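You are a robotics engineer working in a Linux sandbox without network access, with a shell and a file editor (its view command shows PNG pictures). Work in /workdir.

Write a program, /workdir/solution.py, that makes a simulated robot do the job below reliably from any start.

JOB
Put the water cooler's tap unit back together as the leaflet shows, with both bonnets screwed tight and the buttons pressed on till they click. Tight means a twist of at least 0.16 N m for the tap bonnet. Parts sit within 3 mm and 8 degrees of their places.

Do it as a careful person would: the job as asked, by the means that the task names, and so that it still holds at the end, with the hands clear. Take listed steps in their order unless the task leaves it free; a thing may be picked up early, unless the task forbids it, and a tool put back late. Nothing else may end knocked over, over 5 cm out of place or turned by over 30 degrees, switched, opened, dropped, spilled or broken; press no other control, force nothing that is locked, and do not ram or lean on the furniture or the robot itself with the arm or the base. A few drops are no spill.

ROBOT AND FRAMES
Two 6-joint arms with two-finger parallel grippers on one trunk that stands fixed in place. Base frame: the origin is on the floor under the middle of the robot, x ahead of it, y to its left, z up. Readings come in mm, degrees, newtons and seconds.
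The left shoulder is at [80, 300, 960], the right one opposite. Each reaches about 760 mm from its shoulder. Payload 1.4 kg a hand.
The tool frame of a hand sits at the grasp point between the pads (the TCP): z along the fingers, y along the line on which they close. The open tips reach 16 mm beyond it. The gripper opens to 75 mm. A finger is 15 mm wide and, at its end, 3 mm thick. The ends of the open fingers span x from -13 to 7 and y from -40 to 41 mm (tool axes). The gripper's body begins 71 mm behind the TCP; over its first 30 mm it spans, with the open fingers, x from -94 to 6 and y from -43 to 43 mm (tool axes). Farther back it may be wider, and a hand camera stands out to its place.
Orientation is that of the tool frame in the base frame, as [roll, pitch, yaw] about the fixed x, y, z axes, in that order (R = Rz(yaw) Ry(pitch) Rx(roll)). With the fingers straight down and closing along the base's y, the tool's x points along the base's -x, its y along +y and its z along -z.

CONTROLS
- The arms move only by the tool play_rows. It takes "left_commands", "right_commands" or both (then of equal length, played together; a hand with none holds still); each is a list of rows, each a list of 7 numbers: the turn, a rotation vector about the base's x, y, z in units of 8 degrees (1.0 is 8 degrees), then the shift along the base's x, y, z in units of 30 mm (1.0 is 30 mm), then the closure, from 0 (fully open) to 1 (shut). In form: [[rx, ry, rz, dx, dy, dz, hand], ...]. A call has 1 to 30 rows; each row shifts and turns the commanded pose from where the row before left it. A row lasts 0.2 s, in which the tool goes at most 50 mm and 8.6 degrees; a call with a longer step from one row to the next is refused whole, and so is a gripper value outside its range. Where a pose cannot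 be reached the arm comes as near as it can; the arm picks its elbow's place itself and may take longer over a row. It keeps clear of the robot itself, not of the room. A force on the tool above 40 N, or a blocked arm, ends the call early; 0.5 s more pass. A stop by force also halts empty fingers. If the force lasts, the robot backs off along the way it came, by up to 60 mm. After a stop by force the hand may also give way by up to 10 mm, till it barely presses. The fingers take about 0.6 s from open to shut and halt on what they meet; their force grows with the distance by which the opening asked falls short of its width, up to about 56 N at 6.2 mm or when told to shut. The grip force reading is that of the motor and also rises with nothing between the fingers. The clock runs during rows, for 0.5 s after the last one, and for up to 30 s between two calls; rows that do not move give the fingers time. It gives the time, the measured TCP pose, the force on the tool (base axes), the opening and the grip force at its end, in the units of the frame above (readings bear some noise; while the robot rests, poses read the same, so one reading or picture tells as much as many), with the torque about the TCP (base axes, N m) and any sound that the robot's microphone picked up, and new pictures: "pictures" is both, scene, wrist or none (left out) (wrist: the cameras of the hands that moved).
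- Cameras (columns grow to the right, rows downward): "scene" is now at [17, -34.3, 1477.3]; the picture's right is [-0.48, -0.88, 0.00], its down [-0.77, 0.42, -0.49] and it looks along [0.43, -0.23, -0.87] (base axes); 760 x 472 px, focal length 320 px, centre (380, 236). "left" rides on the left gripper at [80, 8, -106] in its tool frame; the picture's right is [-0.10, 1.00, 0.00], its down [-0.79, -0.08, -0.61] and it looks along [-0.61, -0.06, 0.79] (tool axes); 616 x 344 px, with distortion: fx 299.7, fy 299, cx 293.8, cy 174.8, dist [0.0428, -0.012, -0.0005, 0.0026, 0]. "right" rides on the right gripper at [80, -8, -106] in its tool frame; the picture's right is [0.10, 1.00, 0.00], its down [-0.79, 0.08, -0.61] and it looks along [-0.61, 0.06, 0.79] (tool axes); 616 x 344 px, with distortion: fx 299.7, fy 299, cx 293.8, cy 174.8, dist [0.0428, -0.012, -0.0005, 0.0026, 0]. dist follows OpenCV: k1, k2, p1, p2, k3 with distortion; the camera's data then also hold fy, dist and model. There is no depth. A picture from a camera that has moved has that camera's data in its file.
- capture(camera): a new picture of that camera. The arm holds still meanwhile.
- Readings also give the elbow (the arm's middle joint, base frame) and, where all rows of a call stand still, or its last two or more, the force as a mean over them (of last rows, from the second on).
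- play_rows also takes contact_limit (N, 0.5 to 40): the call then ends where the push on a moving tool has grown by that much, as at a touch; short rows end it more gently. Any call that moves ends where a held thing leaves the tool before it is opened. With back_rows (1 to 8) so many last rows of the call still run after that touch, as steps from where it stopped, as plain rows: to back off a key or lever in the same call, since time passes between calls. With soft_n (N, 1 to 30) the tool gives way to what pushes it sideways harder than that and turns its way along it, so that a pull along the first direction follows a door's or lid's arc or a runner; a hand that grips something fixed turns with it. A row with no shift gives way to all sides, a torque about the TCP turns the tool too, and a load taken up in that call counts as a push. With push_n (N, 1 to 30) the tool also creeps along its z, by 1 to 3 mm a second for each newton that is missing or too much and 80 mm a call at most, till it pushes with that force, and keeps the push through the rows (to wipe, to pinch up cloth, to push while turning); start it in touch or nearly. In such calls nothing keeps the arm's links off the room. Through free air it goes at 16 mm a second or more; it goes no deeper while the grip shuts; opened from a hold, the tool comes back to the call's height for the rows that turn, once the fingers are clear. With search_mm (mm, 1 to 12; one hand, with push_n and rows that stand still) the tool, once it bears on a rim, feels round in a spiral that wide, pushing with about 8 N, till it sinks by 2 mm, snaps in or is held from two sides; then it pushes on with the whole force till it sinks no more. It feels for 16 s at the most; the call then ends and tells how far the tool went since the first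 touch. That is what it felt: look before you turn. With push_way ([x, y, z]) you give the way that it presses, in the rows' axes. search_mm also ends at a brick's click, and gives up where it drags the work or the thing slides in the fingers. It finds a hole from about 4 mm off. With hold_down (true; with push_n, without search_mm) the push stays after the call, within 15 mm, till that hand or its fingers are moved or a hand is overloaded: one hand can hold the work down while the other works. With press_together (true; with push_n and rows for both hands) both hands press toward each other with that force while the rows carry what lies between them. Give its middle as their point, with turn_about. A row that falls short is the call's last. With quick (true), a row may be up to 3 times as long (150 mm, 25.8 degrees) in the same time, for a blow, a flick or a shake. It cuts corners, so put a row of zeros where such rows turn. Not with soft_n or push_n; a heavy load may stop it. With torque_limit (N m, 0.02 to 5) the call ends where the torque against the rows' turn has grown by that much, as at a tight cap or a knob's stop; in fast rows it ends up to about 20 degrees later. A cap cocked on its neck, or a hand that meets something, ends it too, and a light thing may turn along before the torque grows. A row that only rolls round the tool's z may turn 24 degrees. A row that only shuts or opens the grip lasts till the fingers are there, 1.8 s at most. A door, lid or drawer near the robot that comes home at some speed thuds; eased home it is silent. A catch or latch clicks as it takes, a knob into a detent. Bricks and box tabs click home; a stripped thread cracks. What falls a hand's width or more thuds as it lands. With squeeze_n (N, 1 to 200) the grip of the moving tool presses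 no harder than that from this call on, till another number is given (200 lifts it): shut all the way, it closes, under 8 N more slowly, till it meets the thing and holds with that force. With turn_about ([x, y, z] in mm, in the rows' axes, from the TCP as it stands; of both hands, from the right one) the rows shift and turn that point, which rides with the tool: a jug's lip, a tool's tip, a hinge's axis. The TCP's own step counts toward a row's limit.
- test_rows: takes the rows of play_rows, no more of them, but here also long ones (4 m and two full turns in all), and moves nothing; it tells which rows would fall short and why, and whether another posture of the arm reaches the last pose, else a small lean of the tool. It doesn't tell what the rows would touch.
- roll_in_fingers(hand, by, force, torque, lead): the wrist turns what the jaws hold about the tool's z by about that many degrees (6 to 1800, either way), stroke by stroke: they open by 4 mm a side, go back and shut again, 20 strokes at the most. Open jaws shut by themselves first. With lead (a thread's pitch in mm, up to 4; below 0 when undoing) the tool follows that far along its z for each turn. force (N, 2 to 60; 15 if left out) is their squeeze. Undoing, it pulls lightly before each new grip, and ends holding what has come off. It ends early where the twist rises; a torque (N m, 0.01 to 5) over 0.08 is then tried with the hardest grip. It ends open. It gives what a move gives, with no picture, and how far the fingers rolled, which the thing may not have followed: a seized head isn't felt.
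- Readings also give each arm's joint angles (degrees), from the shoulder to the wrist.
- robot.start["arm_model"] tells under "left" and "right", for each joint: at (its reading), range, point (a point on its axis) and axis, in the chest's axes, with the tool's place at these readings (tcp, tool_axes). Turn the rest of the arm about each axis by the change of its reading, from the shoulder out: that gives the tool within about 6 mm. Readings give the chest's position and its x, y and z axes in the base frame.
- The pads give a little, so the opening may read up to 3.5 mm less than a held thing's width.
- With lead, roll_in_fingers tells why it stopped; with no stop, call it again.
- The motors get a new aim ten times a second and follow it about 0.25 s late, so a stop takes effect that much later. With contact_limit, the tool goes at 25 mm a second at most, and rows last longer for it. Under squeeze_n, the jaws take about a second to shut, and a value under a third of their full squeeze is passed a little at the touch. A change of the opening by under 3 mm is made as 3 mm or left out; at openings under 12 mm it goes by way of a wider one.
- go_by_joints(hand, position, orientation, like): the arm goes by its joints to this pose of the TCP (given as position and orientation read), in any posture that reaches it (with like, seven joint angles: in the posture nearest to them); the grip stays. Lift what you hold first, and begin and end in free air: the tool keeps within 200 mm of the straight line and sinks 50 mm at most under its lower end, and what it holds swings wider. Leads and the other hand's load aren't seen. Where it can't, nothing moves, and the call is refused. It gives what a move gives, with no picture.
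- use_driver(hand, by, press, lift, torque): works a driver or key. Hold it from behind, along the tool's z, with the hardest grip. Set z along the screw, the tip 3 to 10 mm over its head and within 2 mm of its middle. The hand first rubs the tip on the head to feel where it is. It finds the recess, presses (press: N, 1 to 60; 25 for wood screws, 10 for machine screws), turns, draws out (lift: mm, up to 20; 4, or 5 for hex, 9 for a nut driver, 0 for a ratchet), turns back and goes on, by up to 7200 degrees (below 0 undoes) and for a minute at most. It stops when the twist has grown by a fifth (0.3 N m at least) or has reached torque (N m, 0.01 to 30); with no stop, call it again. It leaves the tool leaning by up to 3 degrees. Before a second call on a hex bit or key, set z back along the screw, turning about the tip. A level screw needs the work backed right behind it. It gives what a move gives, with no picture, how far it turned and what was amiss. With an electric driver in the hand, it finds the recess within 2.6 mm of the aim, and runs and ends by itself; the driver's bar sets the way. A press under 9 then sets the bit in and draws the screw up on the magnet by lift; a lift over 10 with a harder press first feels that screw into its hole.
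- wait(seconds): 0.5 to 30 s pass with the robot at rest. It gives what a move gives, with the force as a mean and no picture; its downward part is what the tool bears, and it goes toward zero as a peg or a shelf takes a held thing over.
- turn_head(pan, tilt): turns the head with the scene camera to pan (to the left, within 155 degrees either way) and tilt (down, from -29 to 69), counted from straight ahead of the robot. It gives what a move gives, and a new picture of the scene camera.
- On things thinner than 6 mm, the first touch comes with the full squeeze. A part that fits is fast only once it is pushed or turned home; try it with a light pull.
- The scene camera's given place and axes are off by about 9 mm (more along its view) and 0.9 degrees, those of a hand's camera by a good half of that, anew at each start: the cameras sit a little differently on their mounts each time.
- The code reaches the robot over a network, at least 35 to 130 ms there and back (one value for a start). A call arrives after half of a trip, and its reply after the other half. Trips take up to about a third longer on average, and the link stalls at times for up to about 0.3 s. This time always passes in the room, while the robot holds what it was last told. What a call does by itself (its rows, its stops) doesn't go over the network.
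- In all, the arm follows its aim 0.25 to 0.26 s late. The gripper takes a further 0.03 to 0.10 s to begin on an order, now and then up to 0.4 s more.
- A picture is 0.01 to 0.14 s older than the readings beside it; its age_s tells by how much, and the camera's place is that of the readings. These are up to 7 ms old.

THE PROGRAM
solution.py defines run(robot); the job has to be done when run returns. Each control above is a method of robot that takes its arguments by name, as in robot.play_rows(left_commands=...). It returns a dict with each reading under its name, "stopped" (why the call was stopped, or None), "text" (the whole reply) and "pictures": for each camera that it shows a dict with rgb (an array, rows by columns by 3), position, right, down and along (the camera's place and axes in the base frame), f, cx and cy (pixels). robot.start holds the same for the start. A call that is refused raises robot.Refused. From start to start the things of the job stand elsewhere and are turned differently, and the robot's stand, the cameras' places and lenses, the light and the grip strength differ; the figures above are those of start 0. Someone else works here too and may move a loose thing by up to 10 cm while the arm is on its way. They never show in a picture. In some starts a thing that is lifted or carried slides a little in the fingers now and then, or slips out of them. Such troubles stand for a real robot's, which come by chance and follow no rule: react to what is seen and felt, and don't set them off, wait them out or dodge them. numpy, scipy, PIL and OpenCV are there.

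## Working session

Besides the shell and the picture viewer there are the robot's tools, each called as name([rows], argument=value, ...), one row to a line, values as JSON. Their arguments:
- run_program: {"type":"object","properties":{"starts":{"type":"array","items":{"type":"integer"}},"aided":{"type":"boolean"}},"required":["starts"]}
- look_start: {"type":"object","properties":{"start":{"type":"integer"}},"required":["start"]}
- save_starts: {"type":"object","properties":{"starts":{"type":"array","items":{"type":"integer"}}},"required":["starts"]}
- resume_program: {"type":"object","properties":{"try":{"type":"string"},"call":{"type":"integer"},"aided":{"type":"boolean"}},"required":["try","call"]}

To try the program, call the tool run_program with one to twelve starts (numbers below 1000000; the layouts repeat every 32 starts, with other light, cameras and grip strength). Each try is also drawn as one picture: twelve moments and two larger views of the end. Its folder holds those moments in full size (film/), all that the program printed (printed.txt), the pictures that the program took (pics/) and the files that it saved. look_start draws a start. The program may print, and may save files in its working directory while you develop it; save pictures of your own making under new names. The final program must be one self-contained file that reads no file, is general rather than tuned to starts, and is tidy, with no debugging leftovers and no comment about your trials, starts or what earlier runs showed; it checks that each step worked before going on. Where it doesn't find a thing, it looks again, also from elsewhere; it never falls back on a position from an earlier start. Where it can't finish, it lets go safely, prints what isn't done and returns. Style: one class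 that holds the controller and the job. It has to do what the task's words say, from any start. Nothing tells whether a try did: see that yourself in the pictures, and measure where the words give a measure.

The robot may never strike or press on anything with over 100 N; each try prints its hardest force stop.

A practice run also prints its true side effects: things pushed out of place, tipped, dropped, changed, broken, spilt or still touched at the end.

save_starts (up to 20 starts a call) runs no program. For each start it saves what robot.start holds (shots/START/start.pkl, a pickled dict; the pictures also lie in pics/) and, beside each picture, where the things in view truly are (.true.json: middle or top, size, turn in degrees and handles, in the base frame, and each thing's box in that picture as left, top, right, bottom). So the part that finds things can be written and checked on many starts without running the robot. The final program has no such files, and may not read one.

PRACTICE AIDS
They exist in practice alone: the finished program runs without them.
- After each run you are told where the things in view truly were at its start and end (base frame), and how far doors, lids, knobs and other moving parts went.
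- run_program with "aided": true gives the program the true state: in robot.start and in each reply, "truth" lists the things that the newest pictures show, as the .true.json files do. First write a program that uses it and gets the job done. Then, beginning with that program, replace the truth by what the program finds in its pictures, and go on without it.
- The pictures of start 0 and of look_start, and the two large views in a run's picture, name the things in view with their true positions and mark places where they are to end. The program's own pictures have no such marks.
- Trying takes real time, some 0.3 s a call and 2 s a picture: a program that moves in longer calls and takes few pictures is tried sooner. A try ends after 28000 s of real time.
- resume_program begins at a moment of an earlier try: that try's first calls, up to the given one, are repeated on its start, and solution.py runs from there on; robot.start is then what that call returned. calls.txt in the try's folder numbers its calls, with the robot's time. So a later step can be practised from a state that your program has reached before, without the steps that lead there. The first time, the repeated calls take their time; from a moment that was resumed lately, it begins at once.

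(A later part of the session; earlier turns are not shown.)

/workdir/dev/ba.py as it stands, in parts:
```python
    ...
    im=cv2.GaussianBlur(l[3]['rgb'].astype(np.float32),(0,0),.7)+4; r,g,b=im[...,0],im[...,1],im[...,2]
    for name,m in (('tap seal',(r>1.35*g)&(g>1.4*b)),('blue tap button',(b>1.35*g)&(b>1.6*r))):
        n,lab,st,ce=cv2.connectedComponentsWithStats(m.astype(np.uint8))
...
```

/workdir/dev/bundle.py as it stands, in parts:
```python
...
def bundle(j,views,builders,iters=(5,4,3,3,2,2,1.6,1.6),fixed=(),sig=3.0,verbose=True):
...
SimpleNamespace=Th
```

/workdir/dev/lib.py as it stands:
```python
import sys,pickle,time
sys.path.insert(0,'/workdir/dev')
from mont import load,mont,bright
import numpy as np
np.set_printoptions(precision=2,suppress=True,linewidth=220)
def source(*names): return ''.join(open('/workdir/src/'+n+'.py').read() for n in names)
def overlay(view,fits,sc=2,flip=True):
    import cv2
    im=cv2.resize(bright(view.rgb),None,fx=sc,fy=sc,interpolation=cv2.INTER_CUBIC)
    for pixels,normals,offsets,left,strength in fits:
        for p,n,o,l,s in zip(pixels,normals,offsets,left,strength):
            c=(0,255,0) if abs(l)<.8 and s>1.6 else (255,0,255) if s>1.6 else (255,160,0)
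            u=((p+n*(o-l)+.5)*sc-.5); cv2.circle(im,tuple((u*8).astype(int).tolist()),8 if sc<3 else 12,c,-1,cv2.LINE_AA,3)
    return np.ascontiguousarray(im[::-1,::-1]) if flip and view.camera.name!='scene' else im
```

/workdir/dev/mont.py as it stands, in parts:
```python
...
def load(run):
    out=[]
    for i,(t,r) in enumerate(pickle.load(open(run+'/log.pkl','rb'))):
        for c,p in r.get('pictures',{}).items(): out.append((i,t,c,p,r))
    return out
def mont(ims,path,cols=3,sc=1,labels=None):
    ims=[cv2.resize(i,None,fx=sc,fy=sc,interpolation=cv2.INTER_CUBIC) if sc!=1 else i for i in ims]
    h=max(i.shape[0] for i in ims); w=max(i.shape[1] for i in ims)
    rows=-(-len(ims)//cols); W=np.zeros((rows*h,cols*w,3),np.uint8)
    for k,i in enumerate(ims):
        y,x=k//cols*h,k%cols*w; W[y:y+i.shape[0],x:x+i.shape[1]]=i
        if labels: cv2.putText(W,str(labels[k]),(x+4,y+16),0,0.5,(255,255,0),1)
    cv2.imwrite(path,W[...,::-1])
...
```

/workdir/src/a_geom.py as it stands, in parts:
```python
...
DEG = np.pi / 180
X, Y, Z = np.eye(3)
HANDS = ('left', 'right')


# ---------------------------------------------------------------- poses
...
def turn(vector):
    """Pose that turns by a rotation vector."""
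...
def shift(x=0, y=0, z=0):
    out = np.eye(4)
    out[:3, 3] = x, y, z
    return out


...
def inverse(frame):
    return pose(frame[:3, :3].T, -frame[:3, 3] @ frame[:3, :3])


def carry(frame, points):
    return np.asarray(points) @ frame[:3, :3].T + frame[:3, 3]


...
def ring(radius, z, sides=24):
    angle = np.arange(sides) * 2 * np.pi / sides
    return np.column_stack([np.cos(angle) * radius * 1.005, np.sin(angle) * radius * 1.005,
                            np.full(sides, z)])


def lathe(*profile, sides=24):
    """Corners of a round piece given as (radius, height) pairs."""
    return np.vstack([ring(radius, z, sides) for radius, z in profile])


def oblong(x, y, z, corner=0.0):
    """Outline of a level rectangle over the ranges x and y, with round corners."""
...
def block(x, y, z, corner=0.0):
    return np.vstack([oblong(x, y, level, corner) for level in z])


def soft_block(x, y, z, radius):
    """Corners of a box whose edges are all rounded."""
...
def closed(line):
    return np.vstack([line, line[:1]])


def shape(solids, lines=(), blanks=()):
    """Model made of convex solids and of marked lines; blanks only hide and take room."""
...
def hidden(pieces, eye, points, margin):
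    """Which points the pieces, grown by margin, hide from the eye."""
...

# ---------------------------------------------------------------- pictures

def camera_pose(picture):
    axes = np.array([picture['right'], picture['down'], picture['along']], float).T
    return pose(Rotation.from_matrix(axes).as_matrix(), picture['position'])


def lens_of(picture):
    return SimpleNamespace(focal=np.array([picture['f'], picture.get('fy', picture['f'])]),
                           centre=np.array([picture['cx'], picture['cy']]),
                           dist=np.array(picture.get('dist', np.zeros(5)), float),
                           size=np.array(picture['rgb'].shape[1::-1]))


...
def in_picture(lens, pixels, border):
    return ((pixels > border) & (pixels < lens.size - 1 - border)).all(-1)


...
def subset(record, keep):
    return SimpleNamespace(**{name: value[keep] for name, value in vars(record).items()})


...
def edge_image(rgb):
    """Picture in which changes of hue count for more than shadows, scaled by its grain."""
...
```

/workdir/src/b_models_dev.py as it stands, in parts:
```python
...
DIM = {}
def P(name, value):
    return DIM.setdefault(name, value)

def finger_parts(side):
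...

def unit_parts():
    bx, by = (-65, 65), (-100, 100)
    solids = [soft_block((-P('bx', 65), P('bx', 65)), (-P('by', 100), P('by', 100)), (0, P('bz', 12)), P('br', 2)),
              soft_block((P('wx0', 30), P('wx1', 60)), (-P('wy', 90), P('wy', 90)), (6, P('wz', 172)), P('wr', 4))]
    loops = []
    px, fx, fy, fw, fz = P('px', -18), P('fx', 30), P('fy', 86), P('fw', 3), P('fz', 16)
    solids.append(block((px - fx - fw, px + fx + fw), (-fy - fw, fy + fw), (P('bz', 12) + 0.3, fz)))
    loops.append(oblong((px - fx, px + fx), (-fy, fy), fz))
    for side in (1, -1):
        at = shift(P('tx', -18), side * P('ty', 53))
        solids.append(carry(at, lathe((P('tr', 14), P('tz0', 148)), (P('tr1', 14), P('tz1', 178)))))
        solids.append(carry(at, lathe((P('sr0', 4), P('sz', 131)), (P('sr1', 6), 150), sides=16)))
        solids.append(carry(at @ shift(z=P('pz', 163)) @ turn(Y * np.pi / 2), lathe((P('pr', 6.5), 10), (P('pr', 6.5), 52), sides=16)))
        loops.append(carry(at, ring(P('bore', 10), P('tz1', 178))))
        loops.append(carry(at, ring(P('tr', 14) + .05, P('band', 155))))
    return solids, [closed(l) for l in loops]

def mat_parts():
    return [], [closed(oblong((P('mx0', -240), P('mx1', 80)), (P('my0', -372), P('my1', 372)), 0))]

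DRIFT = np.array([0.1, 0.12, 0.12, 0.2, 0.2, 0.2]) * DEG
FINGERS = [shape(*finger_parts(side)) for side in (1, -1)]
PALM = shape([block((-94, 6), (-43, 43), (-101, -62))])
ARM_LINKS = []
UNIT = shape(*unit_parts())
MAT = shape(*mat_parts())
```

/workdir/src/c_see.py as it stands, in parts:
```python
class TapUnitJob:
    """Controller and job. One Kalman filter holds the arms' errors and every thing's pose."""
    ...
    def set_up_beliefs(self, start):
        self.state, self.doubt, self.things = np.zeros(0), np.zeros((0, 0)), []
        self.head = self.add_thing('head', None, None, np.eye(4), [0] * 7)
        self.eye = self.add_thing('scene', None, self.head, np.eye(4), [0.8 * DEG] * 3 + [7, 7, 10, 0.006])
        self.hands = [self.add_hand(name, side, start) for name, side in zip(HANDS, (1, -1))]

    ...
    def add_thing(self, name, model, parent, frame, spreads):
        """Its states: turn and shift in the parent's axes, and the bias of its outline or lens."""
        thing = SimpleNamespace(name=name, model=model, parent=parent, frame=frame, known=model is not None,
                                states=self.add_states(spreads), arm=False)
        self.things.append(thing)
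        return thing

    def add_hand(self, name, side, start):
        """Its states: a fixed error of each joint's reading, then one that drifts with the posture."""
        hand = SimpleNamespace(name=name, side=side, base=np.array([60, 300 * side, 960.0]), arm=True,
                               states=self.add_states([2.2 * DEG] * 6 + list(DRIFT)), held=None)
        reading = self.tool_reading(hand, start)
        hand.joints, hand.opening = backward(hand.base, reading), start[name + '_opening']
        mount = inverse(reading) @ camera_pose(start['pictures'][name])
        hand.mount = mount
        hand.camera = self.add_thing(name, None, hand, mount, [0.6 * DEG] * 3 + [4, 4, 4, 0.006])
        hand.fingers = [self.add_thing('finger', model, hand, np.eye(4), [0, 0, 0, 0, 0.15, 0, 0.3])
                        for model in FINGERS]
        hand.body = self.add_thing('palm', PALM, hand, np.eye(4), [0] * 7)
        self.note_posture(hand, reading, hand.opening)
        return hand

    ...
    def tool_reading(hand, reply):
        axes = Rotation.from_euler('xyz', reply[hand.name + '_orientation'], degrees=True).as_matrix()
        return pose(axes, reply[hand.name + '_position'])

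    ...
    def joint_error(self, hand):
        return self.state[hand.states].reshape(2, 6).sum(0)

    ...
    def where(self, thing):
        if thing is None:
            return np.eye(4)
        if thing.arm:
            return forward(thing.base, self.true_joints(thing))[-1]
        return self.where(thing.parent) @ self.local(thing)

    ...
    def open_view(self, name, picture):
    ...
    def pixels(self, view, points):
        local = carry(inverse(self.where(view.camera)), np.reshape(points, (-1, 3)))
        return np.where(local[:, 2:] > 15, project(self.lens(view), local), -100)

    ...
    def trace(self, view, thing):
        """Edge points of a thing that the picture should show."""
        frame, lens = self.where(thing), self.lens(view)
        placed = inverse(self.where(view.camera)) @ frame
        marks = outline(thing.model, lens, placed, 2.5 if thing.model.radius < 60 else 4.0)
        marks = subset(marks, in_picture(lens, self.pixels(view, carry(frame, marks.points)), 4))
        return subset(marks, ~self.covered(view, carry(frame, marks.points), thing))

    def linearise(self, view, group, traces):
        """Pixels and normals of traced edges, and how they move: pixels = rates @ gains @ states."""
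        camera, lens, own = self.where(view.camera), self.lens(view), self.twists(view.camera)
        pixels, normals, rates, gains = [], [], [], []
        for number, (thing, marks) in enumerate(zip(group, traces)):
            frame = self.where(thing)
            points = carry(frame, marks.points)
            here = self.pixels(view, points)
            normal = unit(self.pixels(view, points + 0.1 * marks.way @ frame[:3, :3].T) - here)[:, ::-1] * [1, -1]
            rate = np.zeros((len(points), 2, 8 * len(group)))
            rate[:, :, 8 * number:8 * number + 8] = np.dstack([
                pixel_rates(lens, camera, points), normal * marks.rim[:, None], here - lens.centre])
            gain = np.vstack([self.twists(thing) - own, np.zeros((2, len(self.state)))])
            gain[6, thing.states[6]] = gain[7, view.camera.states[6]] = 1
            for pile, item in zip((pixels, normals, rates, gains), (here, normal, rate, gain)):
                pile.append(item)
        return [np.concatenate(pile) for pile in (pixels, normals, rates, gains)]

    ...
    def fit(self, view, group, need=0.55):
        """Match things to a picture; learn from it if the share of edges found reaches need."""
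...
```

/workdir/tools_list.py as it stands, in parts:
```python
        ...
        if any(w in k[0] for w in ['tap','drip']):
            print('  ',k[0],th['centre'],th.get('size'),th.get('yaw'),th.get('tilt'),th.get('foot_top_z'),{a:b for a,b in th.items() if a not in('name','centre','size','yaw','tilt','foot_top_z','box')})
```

View /tmp/a.png

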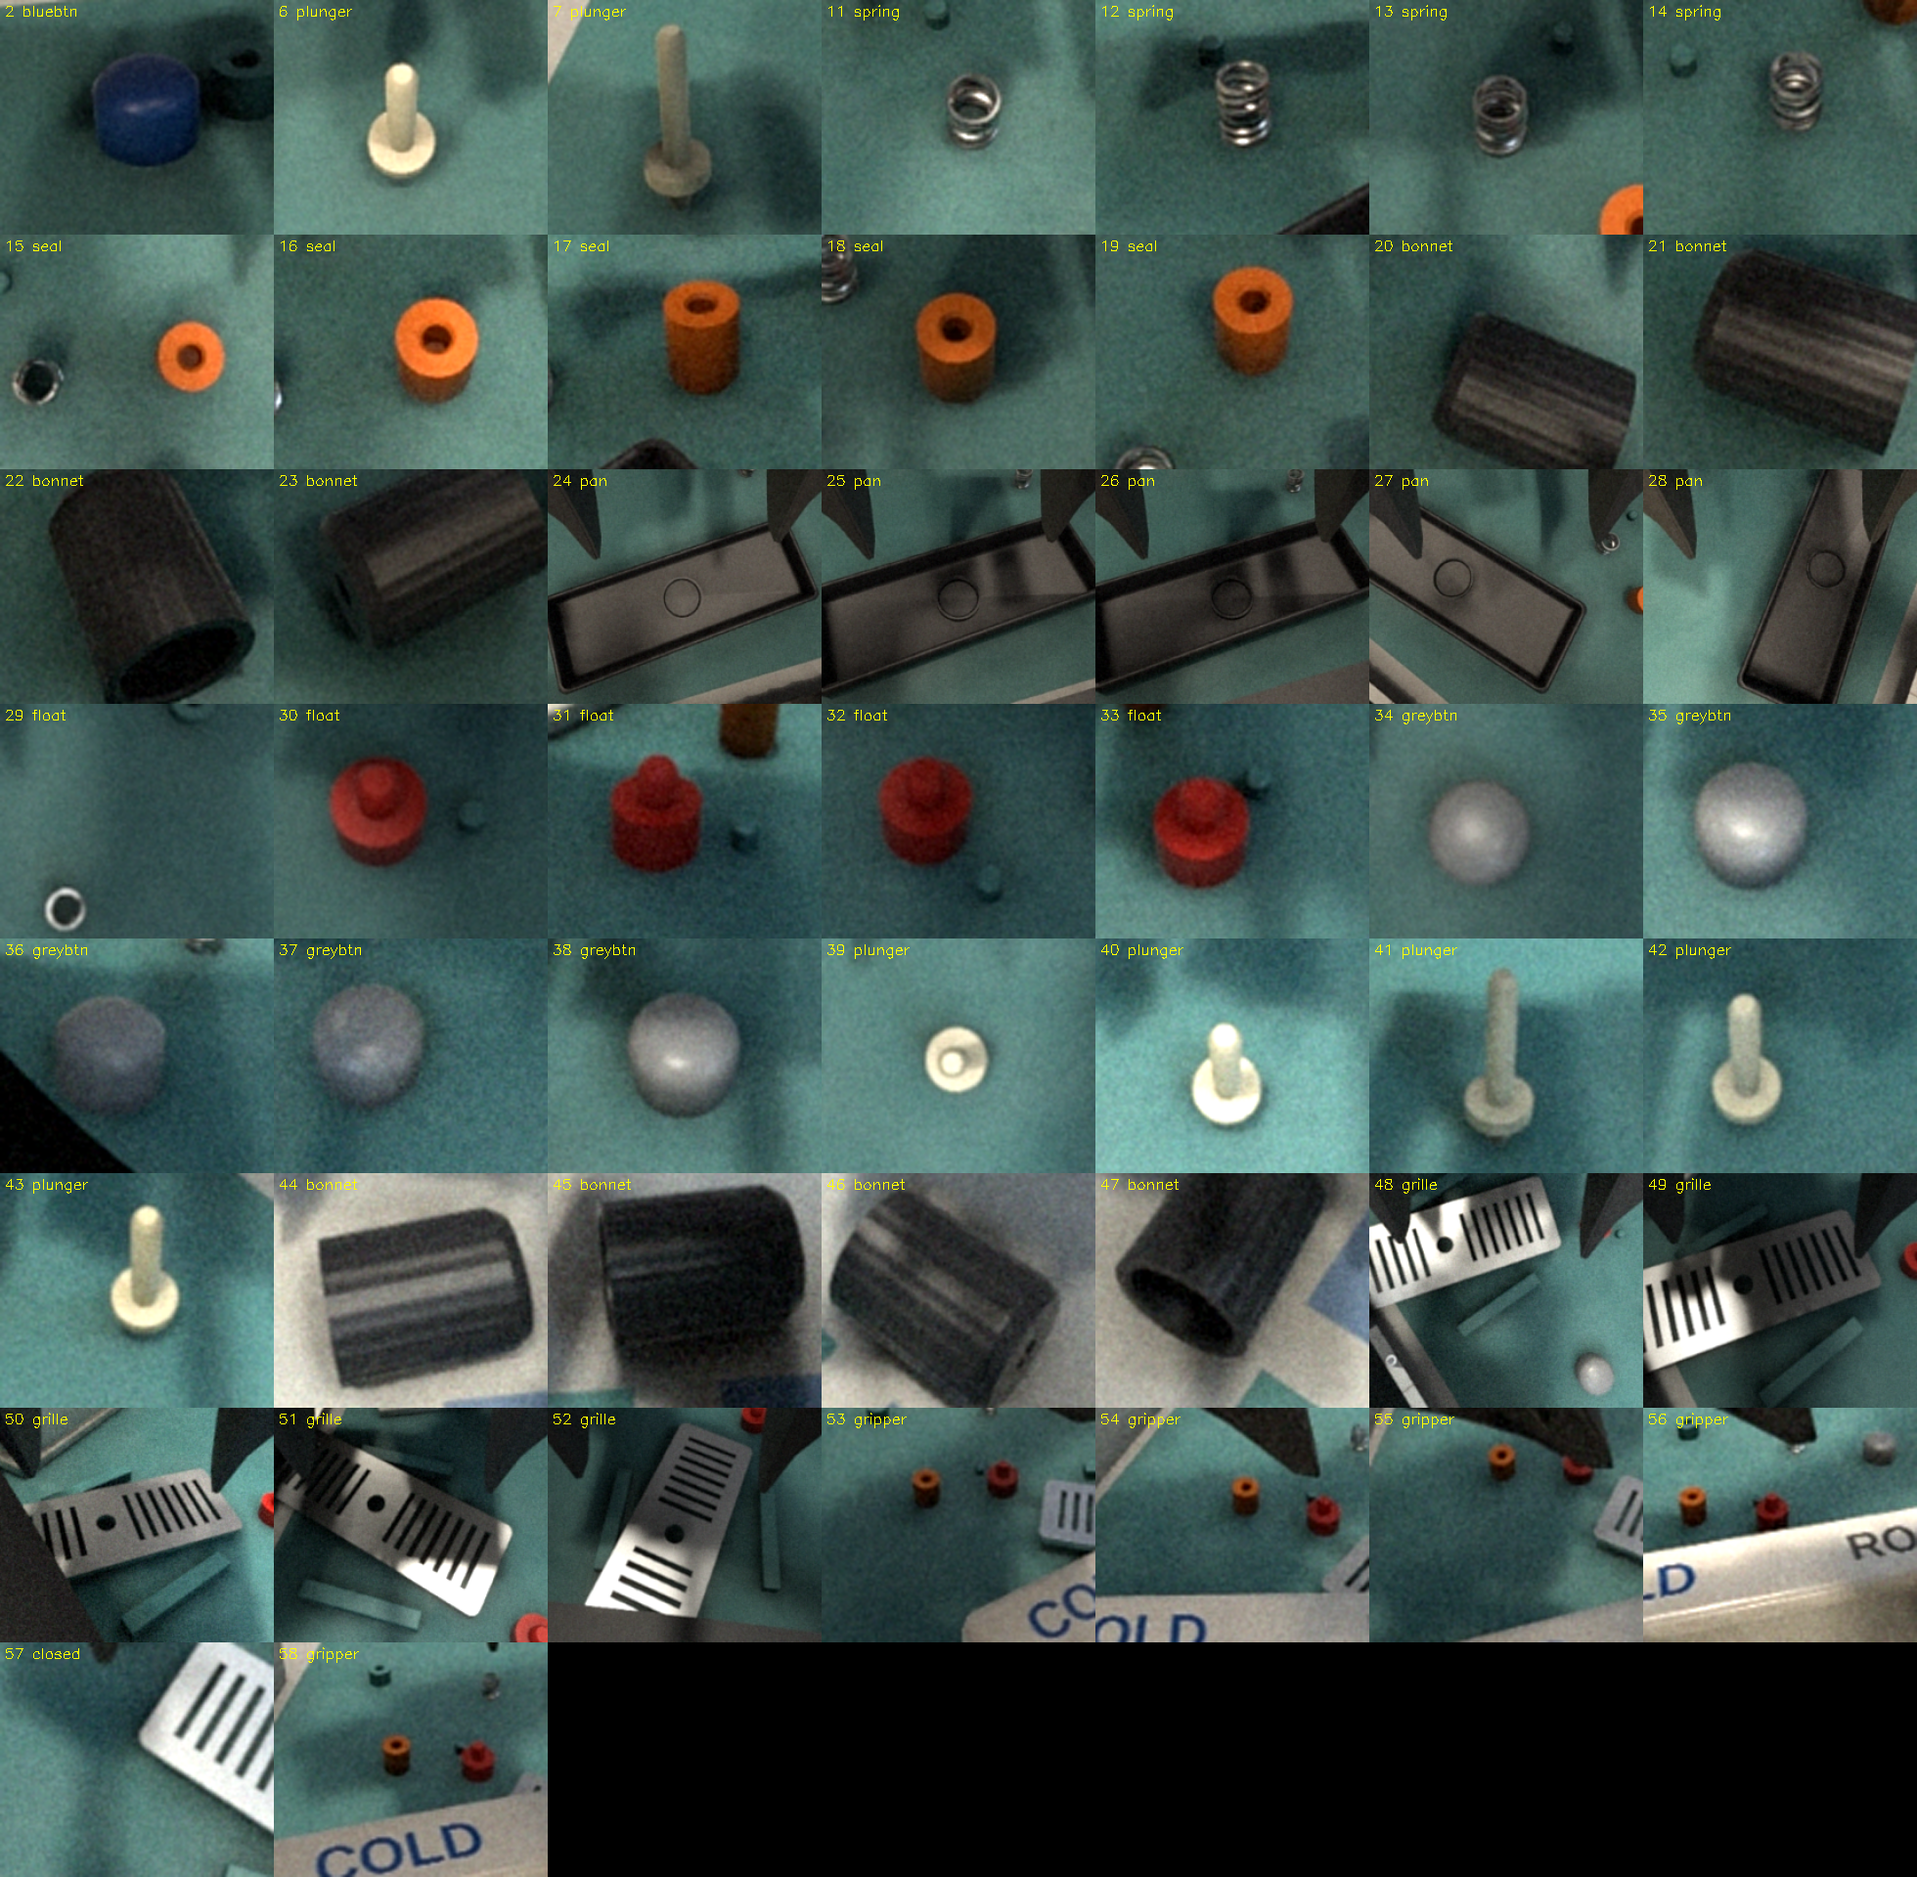

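```bash
cd /workdir && python3 - <<'E'
s=open('src/b_models_dev.py').read()
a=s.index('def unit_parts'); b=s.index('DRIFT =')
s=s[:a]+'''def unit_parts():
    solids = [soft_block((P('bx0', -48.5), P('bx1', 81.5)), (-P('by', 100), P('by', 100)), (-20, P('bz', 12)), P('br', 3)),
              soft_block((P('wx0', 46), P('wx1', 80)), (-P('wy', 95), P('wy', 95)), (0, P('wz', 168)), P('wr', 6))]
    fx, fy, fw, fz = P('fx', 29.8), P('fy', 85.8), P('fw', 4), P('fz', 18)
    loops = [oblong((-fx, fx), (-fy, fy), fz), oblong((-fx - fw, fx + fw), (-fy - fw, fy + fw), fz)]
    blanks = []
    for side in (1, -1):
        at = shift(P('tx', 0), side * P('ty', 52))
        solids.append(carry(at, lathe((P('tr', 13), P('tz0', 152)), (P('tr1', 13.3), P('tz1', 178)))))
        solids.append(carry(at, lathe((P('sr0', 4), P('sz', 132)), (P('sr1', 6.3), 153), sides=16)))
        blanks.append(carry(at @ shift(z=160) @ turn(Y * np.pi / 2), lathe((6.5, 10), (6.5, 48), sides=8)))
        loops.append(carry(at, ring(P('bore', 9.2), P('tz1', 178))))
        loops.append(carry(at, ring(P('tr', 13) + .1, P('band', 159))))
    return solids, [closed(l) for l in loops], blanks

def mat_parts():
    return [], [closed(oblong((P('mx0', -223.5), P('mx1', 91.5)), (P('my0', -380), P('my1', 380)), 0))]

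def seal_parts():
    return [lathe((P('se_r0', 9), P('se_z0', 0)), (P('se_r1', 9), P('se_z1', 22)))], [closed(ring(P('se_hole', 3.5), P('se_z1', 22)))]

def plunger_parts():
    return [lathe((P('pl_fr', 8.5), P('pl_f0', 10)), (P('pl_fr', 8.5), P('pl_f1', 13))),
            lathe((P('pl_sr', 3.5), 12), (P('pl_sr', 3.5), P('pl_s1', 51)), (P('pl_tr', 2.3), P('pl_top', 53)), sides=16),
            lathe((P('pl_pr0', 1.5), 0), (P('pl_pr', 3), P('pl_pz', 3)), (P('pl_pr', 3), 11), sides=16)], []

def spring_parts():
    return [lathe((P('sp_r0', 5.9), P('sp_z0', 0)), (P('sp_r', 6.5), 1), (P('sp_r', 6.5), 16), (P('sp_r1', 5.9), P('sp_z1', 17)))], []

def bonnet_parts():
    return [lathe((P('bo_r0', 17.3), P('bo_z0', 0)), (P('bo_r', 17.3), P('bo_z1', 42)), (P('bo_r2', 13.5), P('bo_z2', 46)), sides=32)], [closed(ring(P('bo_in', 14), P('bo_z0', 0))), closed(ring(P('bo_hole', 4), P('bo_z2', 46)))]

def button_parts():
    return [lathe((P('bu_r0', 13), 0), (P('bu_r', 13), P('bu_z1', 12)), (P('bu_r2', 10.5), 15), (5, P('bu_z3', 16.7)))], []

def float_parts():
    return [lathe((P('fl_r', 11), 0), (P('fl_r', 11), P('fl_z1', 13))), lathe((P('fl_n', 5), 12), (P('fl_n', 5), P('fl_z2', 21)), (P('fl_n2', 3), P('fl_z3', 24)), sides=16)], []

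def pan_parts():
    x, y, h, c, w = P('pa_x', 29), P('pa_y', 85), P('pa_h', 24), P('pa_c', 5), P('pa_w', 2)
    return [np.vstack([oblong((-P('pa_x0', 29), P('pa_x0', 29)), (-P('pa_y0', 85), P('pa_y0', 85)), 0, c), oblong((-x, x), (-y, y), h, c)])], [closed(oblong((w - x, x - w), (w - y, y - w), h, 3))]

def grille_parts():
    x, y, h, c = P('gr_x', 29), P('gr_y', 85), P('gr_h', 9), P('gr_c', 5)
    lines = [closed(ring(P('gr_hole', 6), h))]
    for k in range(7):
        for side in (1, -1):
            m, w = side * (P('gr_s0', 18) + k * P('gr_ds', 9)), P('gr_sw', 1.7)
            lines.append(closed(oblong((-P('gr_sx', 20), P('gr_sx', 20)), (m - w, m + w), h)))
    return [block((-x, x), (-y, y), (P('gr_z0', 7), h), c)], lines

'''+s[b:]
open('src/b_models_dev.py','w').write(s)
s=open('src/c_see.py').read()
s=s.replace('''        marks = subset(marks, in_picture(lens, self.pixels(view, carry(frame, marks.points)), 4))
''','''        points = carry(frame, marks.points)
        marks = subset(marks, in_picture(lens, self.pixels(view, points), 4) & (points[:, 2] > TABLE - 3))
''')
open('src/c_see.py','w').write(s)
s=open('src/a_geom.py').read()
s=s.replace("HANDS = ('left', 'right')\n","HANDS = ('left', 'right')\nTABLE = 740.0\n")
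open('src/a_geom.py','w').write(s)
E
sed -n '/^== 13 /,/^== 14 /p' all_starts.txt
cat > /tmp/t.py <<'E'
import sys,json; sys.path.insert(0,'/workdir/dev')
from lib import *
exec(source('a_geom','b_models_dev','c_see')); exec(open('/workdir/dev/bundle.py').read())
st=pickle.load(open('/workdir/shots/13/start.pkl','rb'))
j=TapUnitJob(); j.set_up_beliefs(st)
U=j.add_thing('unit',UNIT,None,shift(393.5,30,740),[0,0,0.001*DEG,0.03,0.03,0,0.0])
M=j.add_thing('mat',MAT,None,shift(393.5,30,740),[0,0,0,0,0,0,0.0])
B={U:unit_parts,M:mat_parts}; parts=[]
fn={'tap seal':seal_parts,'tap plunger':plunger_parts,'tap spring':spring_parts,'tap bonnet':bonnet_parts,'blue tap button':button_parts,'grey tap button':button_parts,'drip float':float_parts,'drip pan':pan_parts,'drip grille':grille_parts}
seen=set()
for c in('scene','left','right'):
  for t in json.load(open(f'/workdir/shots/13/pics/000_{c}.true.json'))['things']:
    if t['name'] in fn and tuple(t['centre']) not in seen:
        seen.add(tuple(t['centre'])); x,y,z=t['centre']; n=t['name']
        T=shift(x,y,740)
        if 'pan' in n or 'grille' in n: T=shift(x,y,t['foot_top_z'][0])@turn(Z*(t['yaw']+90)*DEG)
        if 'bonnet' in n: T=shift(x,y,757.3)@turn(Z*(t['yaw']+{True:0,False:0}[y>0])*DEG)@turn(Y*np.pi/2)@shift(z=-23)
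        p=j.add_thing(n,shape(*fn[n]()),None,T,[0,0,1*DEG,1,1,0,0]); B[p]=fn[n]; parts.append(p)
j.P0=np.sqrt(np.diag(j.doubt))
views=[]
for run in('005','006'):
  L=load(f'/workdir/runs/{run}_start13')
  for k,(i,t,c,p,r) in enumerate(L):
    if c=='scene' or (run=='006' and k>47): continue
    h=j.hands[HANDS.index(c)]; h.opening=r[c+'_opening']
    v=j.open_view(c,p); g=[U,M] if run=='005' or k<10 else [M]; U.known=len(g)>1
    ps=[p for p in parts if not(run=='006' and 'grille' in p.name)]
    s=j.fit(v,g+[p for p in ps if 'bonnet' not in p.name and 'grille' not in p.name],need=0.2); v.maps={}
    def restore(J=[(a,a.joints.copy(),a.opening) for a in j.hands],kn=U.known):
        U.known=kn
        for a,q,o in J: a.joints=q; a.opening=o; a.fingers[0].frame=shift(y=o/2); a.fingers[1].frame=shift(y=-o/2)
    views.append(dict(view=v,hand=h,restore=restore,things=g+ps+h.fingers,drift=j.joint_error(h)))
for w in views: w['drift']=w['drift']-j.state[w['hand'].states[:6]]
pickle.dump(0,open('/tmp/x','wb'))
for w in views: w['things']=w['things'][:-2]
bundle(j,views,B,iters=(3,3,2,2,2,1.6,1.6),fixed=['mx0','mx1','my0','my1','tz1'],sig=1.5)
for h in j.hands: print(j.state[h.states[:6]]/DEG,j.state[h.camera.states]*[57,57,57,1,1,1,100],np.std([w['drift'] for w in views if w['hand'] is h],0)/DEG)
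for p in parts: print(p.name,j.state[p.states]*[57,57,57,1,1,1,1])
S=4
def crop(k,x,y,w,h): return overlay(views[k]['view'],[views[k]['fit']],S)[y*S:(y+h)*S,x*S:(x+w)*S]
mont([crop(30+k,265,195,117,100) for k in (2,7,12,17,22,23,31,36,41,44,45,47)]+[crop(4,420,200,117,100),crop(9,490,240,117,100),crop(55,200,200,117,100),crop(57,330,230,117,100)],'/tmp/a.png',4,1)
pickle.dump(DIM,open('/tmp/dim.pkl','wb'))
E
time python3 /tmp/t.py
```

```text
== 13 [287.6, 171.1, 1025.5] [263.3, -66.6, 1024.7] [6.4, 64.4]
   blue tap button [412.0, 292.0, 748.0] [26.0, 26.0, 17.0] -41.0 0 [740.0, 757.0] {}
   cooler tap unit [410.0, 30.0, 829.0] [200.0, 130.0, 178.0] -90.0 0 [740.0, 918.0] {}
   drip float [331.0, -118.0, 752.0] [22.0, 22.0, 24.0] 54.0 0 [740.0, 764.0] {}
   drip grille [235.0, -75.0, 755.0] [170.0, 58.0, 9.0] -90.0 0 [750.0, 759.0] {}
   drip pan [231.0, 274.0, 752.0] [170.0, 58.0, 24.0] -85.0 0 [740.0, 764.0] {}
   grey tap button [265.0, -206.0, 748.0] [26.0, 26.0, 17.0] -19.0 0 [740.0, 757.0] {}
   tap bonnet [270.0, 88.0, 757.0] [35.0, 35.0, 46.0] -161.0 90 [740.0, 775.0] {}
   tap bonnet [507.0, -367.0, 757.0] [35.0, 35.0, 46.0] 96.0 90 [740.0, 775.0] {}
   tap plunger [318.0, -293.0, 766.0] [17.0, 17.0, 53.0] 20.0 0 [740.0, 793.0] {}
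   tap plunger [340.0, 359.0, 766.0] [17.0, 17.0, 53.0] -88.0 0 [740.0, 793.0] {}
   tap seal [294.0, 161.0, 751.0] [18.0, 18.0, 22.0] 107.0 0 [740.0, 762.0] {}
   tap seal [384.0, -110.0, 751.0] [18.0, 18.0, 22.0] -95.0 0 [740.0, 762.0] {}
   tap spring [313.0, 201.0, 748.0] [13.0, 13.0, 17.0] 58.0 0 [740.0, 757.0] {}
   tap spring [331.0, -203.0, 748.0] [13.0, 13.0, 17.0] -22.0 0 [740.0, 757.0] {}
   tap unit leaflet [594.0, 30.0, 973.0] [420.0, 193.0, 265.0] -90.0 0 [840.0, 1105.0] {}
== 14 [258.3, 84.9, 1026.5] [259.1, -468.9, 1024.3] [-1.3, 49.4]
reach 3 [0.51 0.75]
reach 3 [0.73 0.39]
reach 2 [0.79 0.28]
reach 2 [0.8  0.26]
reach 2 [0.81 0.24]
reach 1.6 [0.81 0.24]
reach 1.6 [0.81 0.24]
bx0=-48.22(0.09) bx1=81.90(0.24) by=100.21(0.11) bz=12.39(0.20) br=3.64(0.42) wx0=46.07(0.13) wx1=80.26(0.13) wy=95.41(0.09) wz=168.21(0.10) wr=6.13(0.31) fx=29.82(0.03) fy=85.87(0.05) fw=4.11(0.03) fz=17.71(0.05) tx=0.09(0.06) ty=52.27(0.04) tr=13.01(0.05) tz0=151.83(0.08) tr1=13.31(0.04) sr0=4.10(0.11) sz=131.83(0.14) sr1=6.58(0.28) bore=9.32(0.06) band=158.93(0.07) se_r0=8.53(0.04) se_z0=1.57(0.10) se_r1=9.09(0.02) se_z1=21.73(0.04) se_hole=3.35(0.04) pl_fr=8.57(0.02) pl_f0=10.93(0.10) pl_f1=14.88(0.07) pl_sr=3.53(0.02) pl_s1=50.01(0.21) pl_tr=2.31(0.04) pl_top=52.86(0.09) pl_pr0=2.03(0.18) pl_pr=2.85(0.15) pl_pz=2.58(0.72) sp_r0=5.85(0.21) sp_z0=-0.35(0.27) sp_r=6.32(0.03) sp_r1=5.47(0.03) sp_z1=17.46(0.07) pa_x=28.94(0.03) pa_y=84.97(0.05) pa_h=23.20(0.07) pa_c=4.50(0.16) pa_w=2.29(0.03) pa_x0=28.23(0.05) pa_y0=84.08(0.12) fl_r=10.87(0.02) fl_z1=13.53(0.07) fl_n=4.96(0.06) fl_z2=21.44(0.28) fl_n2=3.58(0.06) fl_z3=23.60(0.09) gr_x=29.20(0.05) gr_y=85.35(0.10) gr_h=8.85(0.06) gr_c=5.53(0.38) gr_hole=6.02(0.13) gr_s0=18.09(0.05) gr_ds=9.01(0.02) gr_sw=1.84(0.03) gr_sx=18.90(0.07)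 gr_z0=8.74(0.12) bo_r0=16.96(0.04) bo_z0=-0.02(0.55) bo_r=17.45(0.04) bo_z1=44.01(0.58) bo_r2=16.03(0.12) bo_z2=45.84(0.55) bo_in=15.10(0.12) bo_hole=5.34(0.39) bu_r0=12.83(0.04) bu_r=12.73(0.05) bu_z1=13.15(0.13) bu_r2=11.29(0.08)
[ 0.21  0.34 -0.15  0.26 -0.08  0.29] [-0.26 -0.04  0.01  0.17  0.27 -3.    0.03] [0.17 0.09 0.12 0.26 0.3  0.18]
[-0.02 -0.    0.24 -0.22 -0.15  0.89] [ 0.42 -0.    0.26 -0.91 -4.01 -0.8  -0.1 ] [0.13 0.11 0.09 0.21 0.29 0.21]
tap seal [ 0.    0.   -0.15 -0.13  0.29  0.    0.  ]
tap plunger [0.   0.   0.05 0.13 0.2  0.   0.  ]
tap spring [ 0.    0.    0.13  0.29 -0.48  0.    0.  ]
tap seal [ 0.    0.    0.03  0.56 -0.43  0.    0.  ]
tap plunger [ 0.    0.    0.19  0.68 -0.4   0.    0.  ]
tap spring [ 0.    0.   -0.12 -0.12  0.1   0.    0.  ]
drip pan [ 0.    0.   -0.31  0.08  0.09  0.    0.  ]
drip float [ 0.    0.    0.08 -0.17 -0.    0.    0.  ]
drip grille [ 0.    0.    0.01  0.11 -0.33  0.    0.  ]
tap bonnet [ 0.    0.   -0.36 -0.66  0.16  0.    0.  ]
blue tap button [ 0.    0.    0.13 -0.14 -0.1   0.    0.  ]
tap bonnet [ 0.    0.   -0.11 -0.    0.24  0.    0.  ]
grey tap button [ 0.    0.    0.08  0.18 -0.38  0.    0.  ]
real	0m58.515s
user	1m49.553s
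sys	0m0.596s
```

View /tmp/a.png

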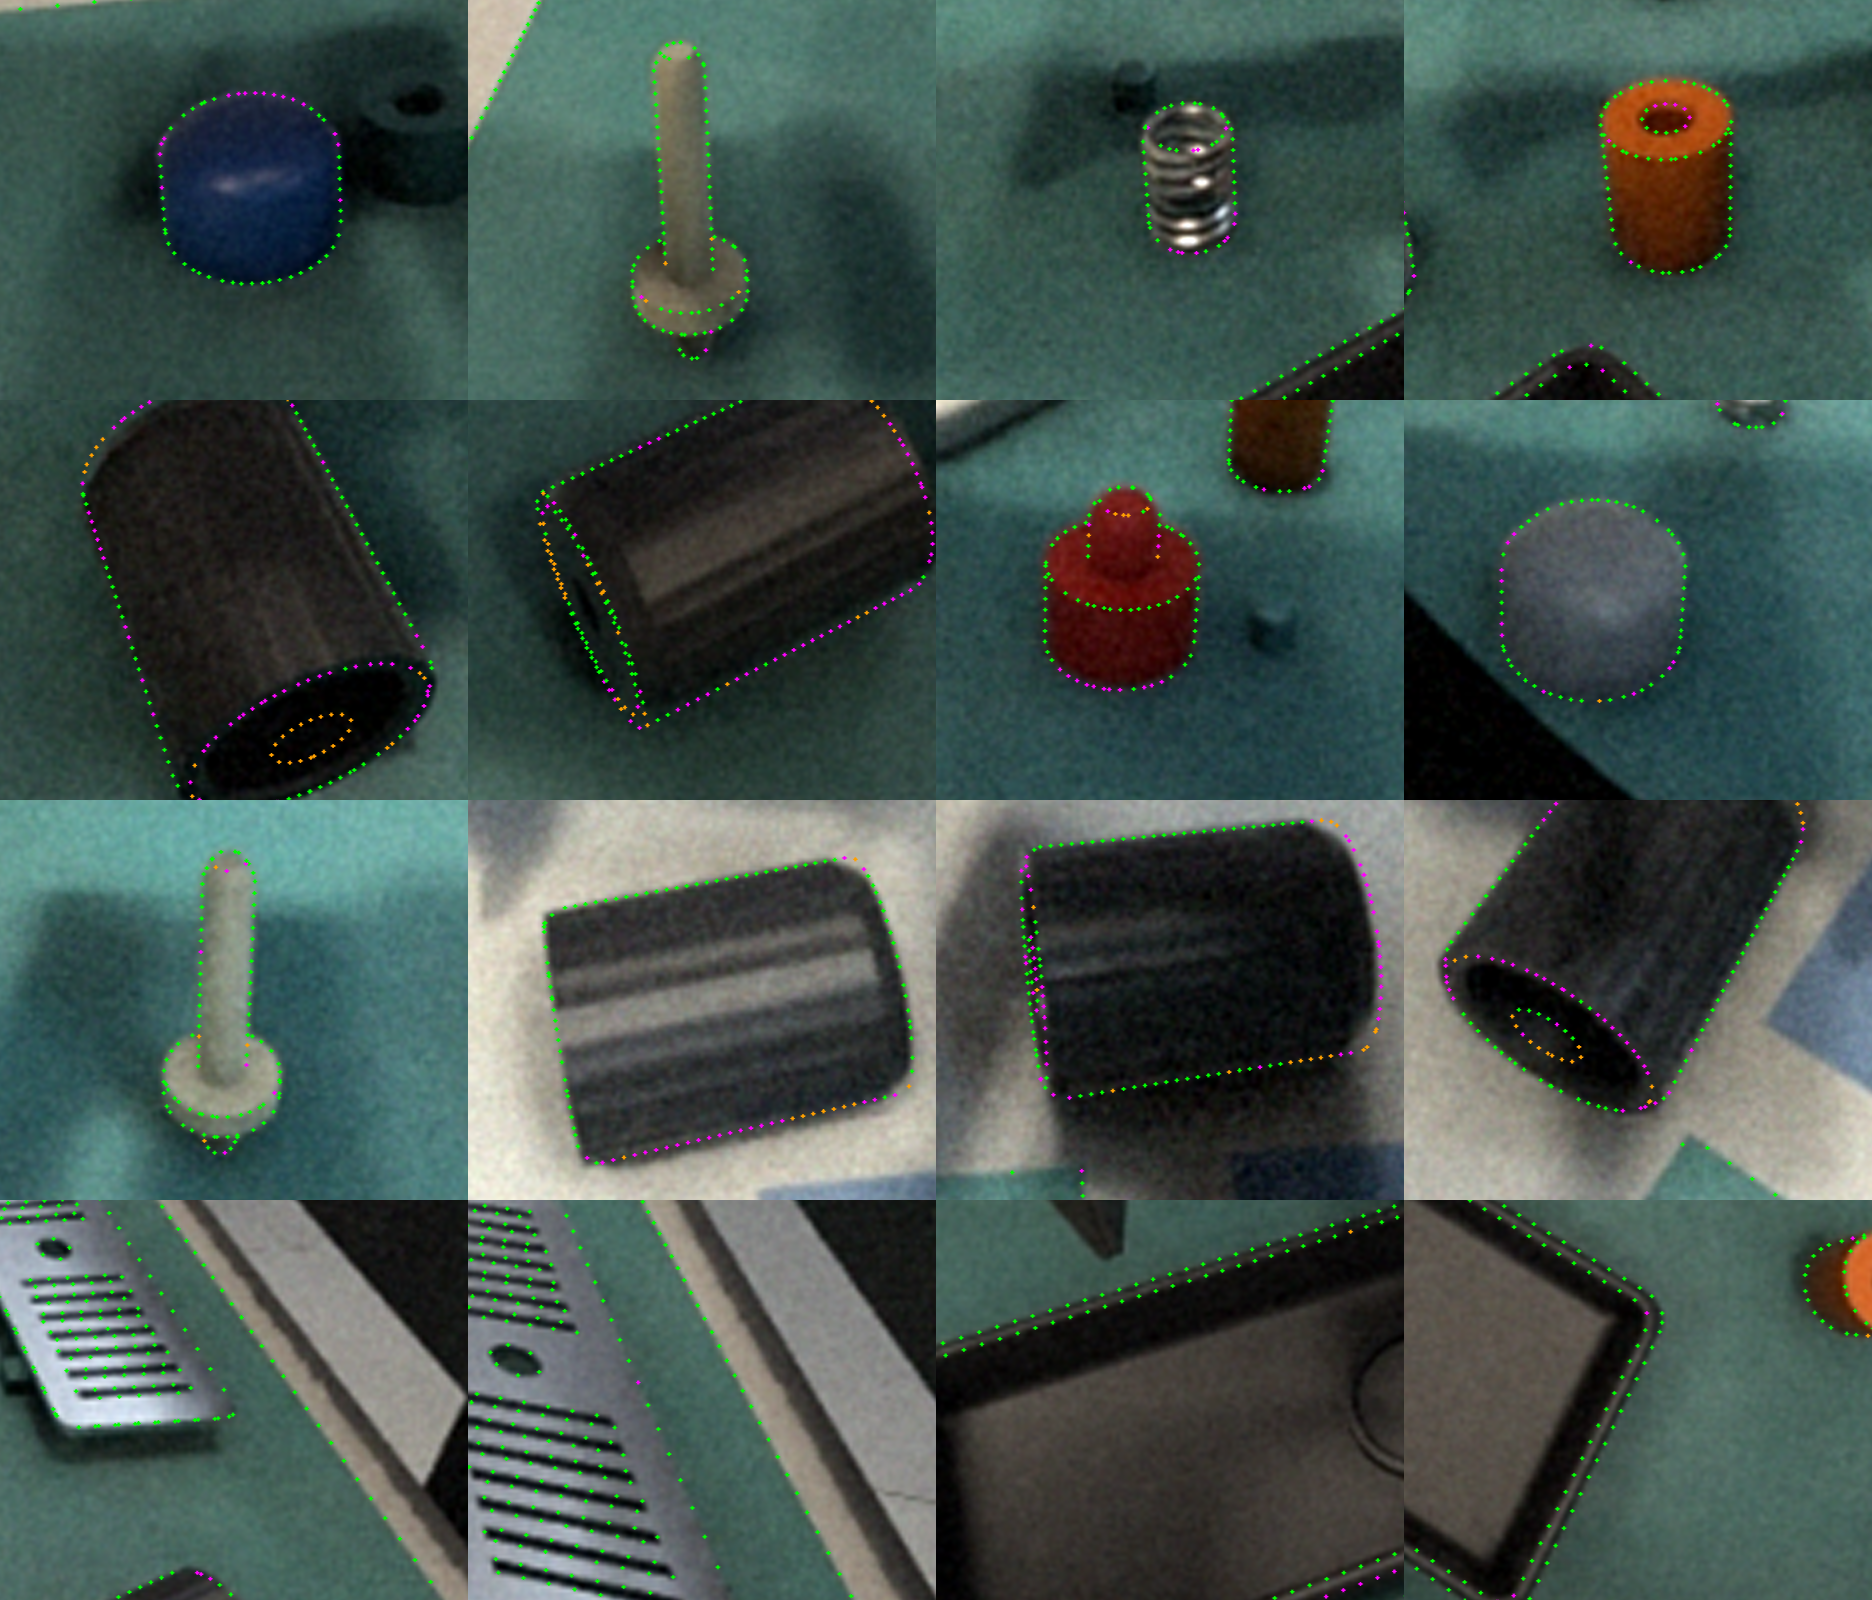

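```bash
cd /workdir && export OMP_NUM_THREADS=1 OPENBLAS_NUM_THREADS=1 && sed -i "s/{True:0,False:0}\[y>0\]/180/; s/^mont.*//" /tmp/t.py && sed -i "s/^bundle(j,views,B,iters=(3,3,2,2,2,1.6,1.6)/bundle(j,views,B,iters=(3,3,2,2,1.6)/" /tmp/t.py && (python3 /tmp/t.py | grep -o "bo_[a-z0-9]*=[^ ]*\|bu_[a-z0-9]*=[^ ]*" | tr '\n' ' ' > /tmp/o1.txt &) ; cat > /tmp/t2.py <<'E'
import sys,json; sys.path.insert(0,'/workdir/dev')
from lib import *
exec(source('a_geom','b_models_dev','c_see')); exec(open('/workdir/dev/bundle.py').read())
st=pickle.load(open('/workdir/shots/3/start.pkl','rb'))
j=TapUnitJob(); j.set_up_beliefs(st); views=[]
def add(h,cam,p,o):
    v=SimpleNamespace(camera=cam,rgb=p['rgb'],given=lens_of(p),image=edge_image(p['rgb']),maps={})
    def restore(): h.opening=o; h.fingers[0].frame=shift(y=o/2); h.fingers[1].frame=shift(y=-o/2)
    restore(); j.fit(v,h.fingers,need=0.1); v.maps={}
    views.append(dict(view=v,hand=None,restore=restore,things=h.fingers,drift=np.zeros(6)))
j.covered=lambda view,points,owner=None: np.any([hidden(f.model.pieces,carry(inverse(j.where(f)),j.where(view.camera)[:3,3]),carry(inverse(j.where(f)),points),1.0) for f in view.camera.parent.fingers if f is not owner],axis=0)
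for h in j.hands:
    for f in h.fingers: j.doubt[f.states,f.states]=0
S=[];cams=[]
for s in range(4,20):
    st=pickle.load(open(f'/workdir/shots/{s}/start.pkl','rb'))
    for h in j.hands:
        m=inverse(j.tool_reading(h,st))@camera_pose(st['pictures'][h.name]); cams.append((h,j.add_thing(h.name,None,h,m,[0.35*DEG]*3+[2.5,2.5,2.5,0.001]),st))
j.P0=np.sqrt(np.diag(j.doubt))
for h,c,st in cams: add(h,c,st['pictures'][h.name],st[h.name+'_opening'])
for i,t,c,p,r in load('/workdir/runs/007_start3')[:9]: add(j.hands[0],j.hands[0].camera,p,r['left_opening'])
bundle(j,views,{f:(lambda s=s:finger_parts(s)) for h in j.hands for f,s in zip(h.fingers,(1,-1))},iters=(4,4,3,3,2,2,1.6,1.6),sig=2)
E=np.array([j.state[c.states]*[57,57,57,1,1,1,100] for h,c,st in cams]); print(E[::2].mean(0),E[1::2].mean(0),E.std(0))
S=3
def crop(k,x,y,w,h): return overlay(views[k]['view'],[views[k]['fit']],S)[y*S:(y+h)*S,x*S:(x+w)*S]
mont([crop(k,150,40,320,190) for k in (0,1,36,40)],'/tmp/a.png',2,.8)
E
time python3 /tmp/t2.py; sleep 20; cat /tmp/o1.txt
```

```text
reach 4 [0.62 0.47]
reach 4 [0.8  0.26]
reach 3 [0.82 0.19]
reach 3 [0.83 0.19]
reach 2 [0.84 0.15]
reach 2 [0.84 0.14]
reach 1.6 [0.84 0.14]
reach 1.6 [0.84 0.14]
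fox0=2.98(0.95) foy0=1.76(0.43) fox1=8.13(0.41) foy1=3.12(0.14) fox2=5.20(0.40) foy2=7.88(0.15) fox3=7.40(0.39) foy3=11.06(0.19) fox4=7.13(0.40) foy4=17.73(0.24) fox5=7.18(0.42) foy5=22.25(0.27) fix0=-2.52(0.47) fiy0=0.07(0.12) fix1=-10.51(0.54) fiy1=0.06(0.08) fix2=-23.11(0.51) fiy2=0.41(0.07) fix3=-37.05(0.51) fiy3=1.48(0.08) fix4=-49.72(0.71) fiy4=2.16(0.15) fix5=-55.71(1.44) fiy5=1.64(0.37) foz=18.03(1.39) fiz=17.21(0.47)
[-0.11  0.05  0.1   0.83 -0.88  1.45  0.  ] [-0.05 -0.03 -0.03 -0.77 -0.41 -0.1   0.  ] [0.25 0.21 0.19 3.88 2.72 4.55 0.01]
real	0m10.034s
user	0m8.834s
sys	0m0.806s
```

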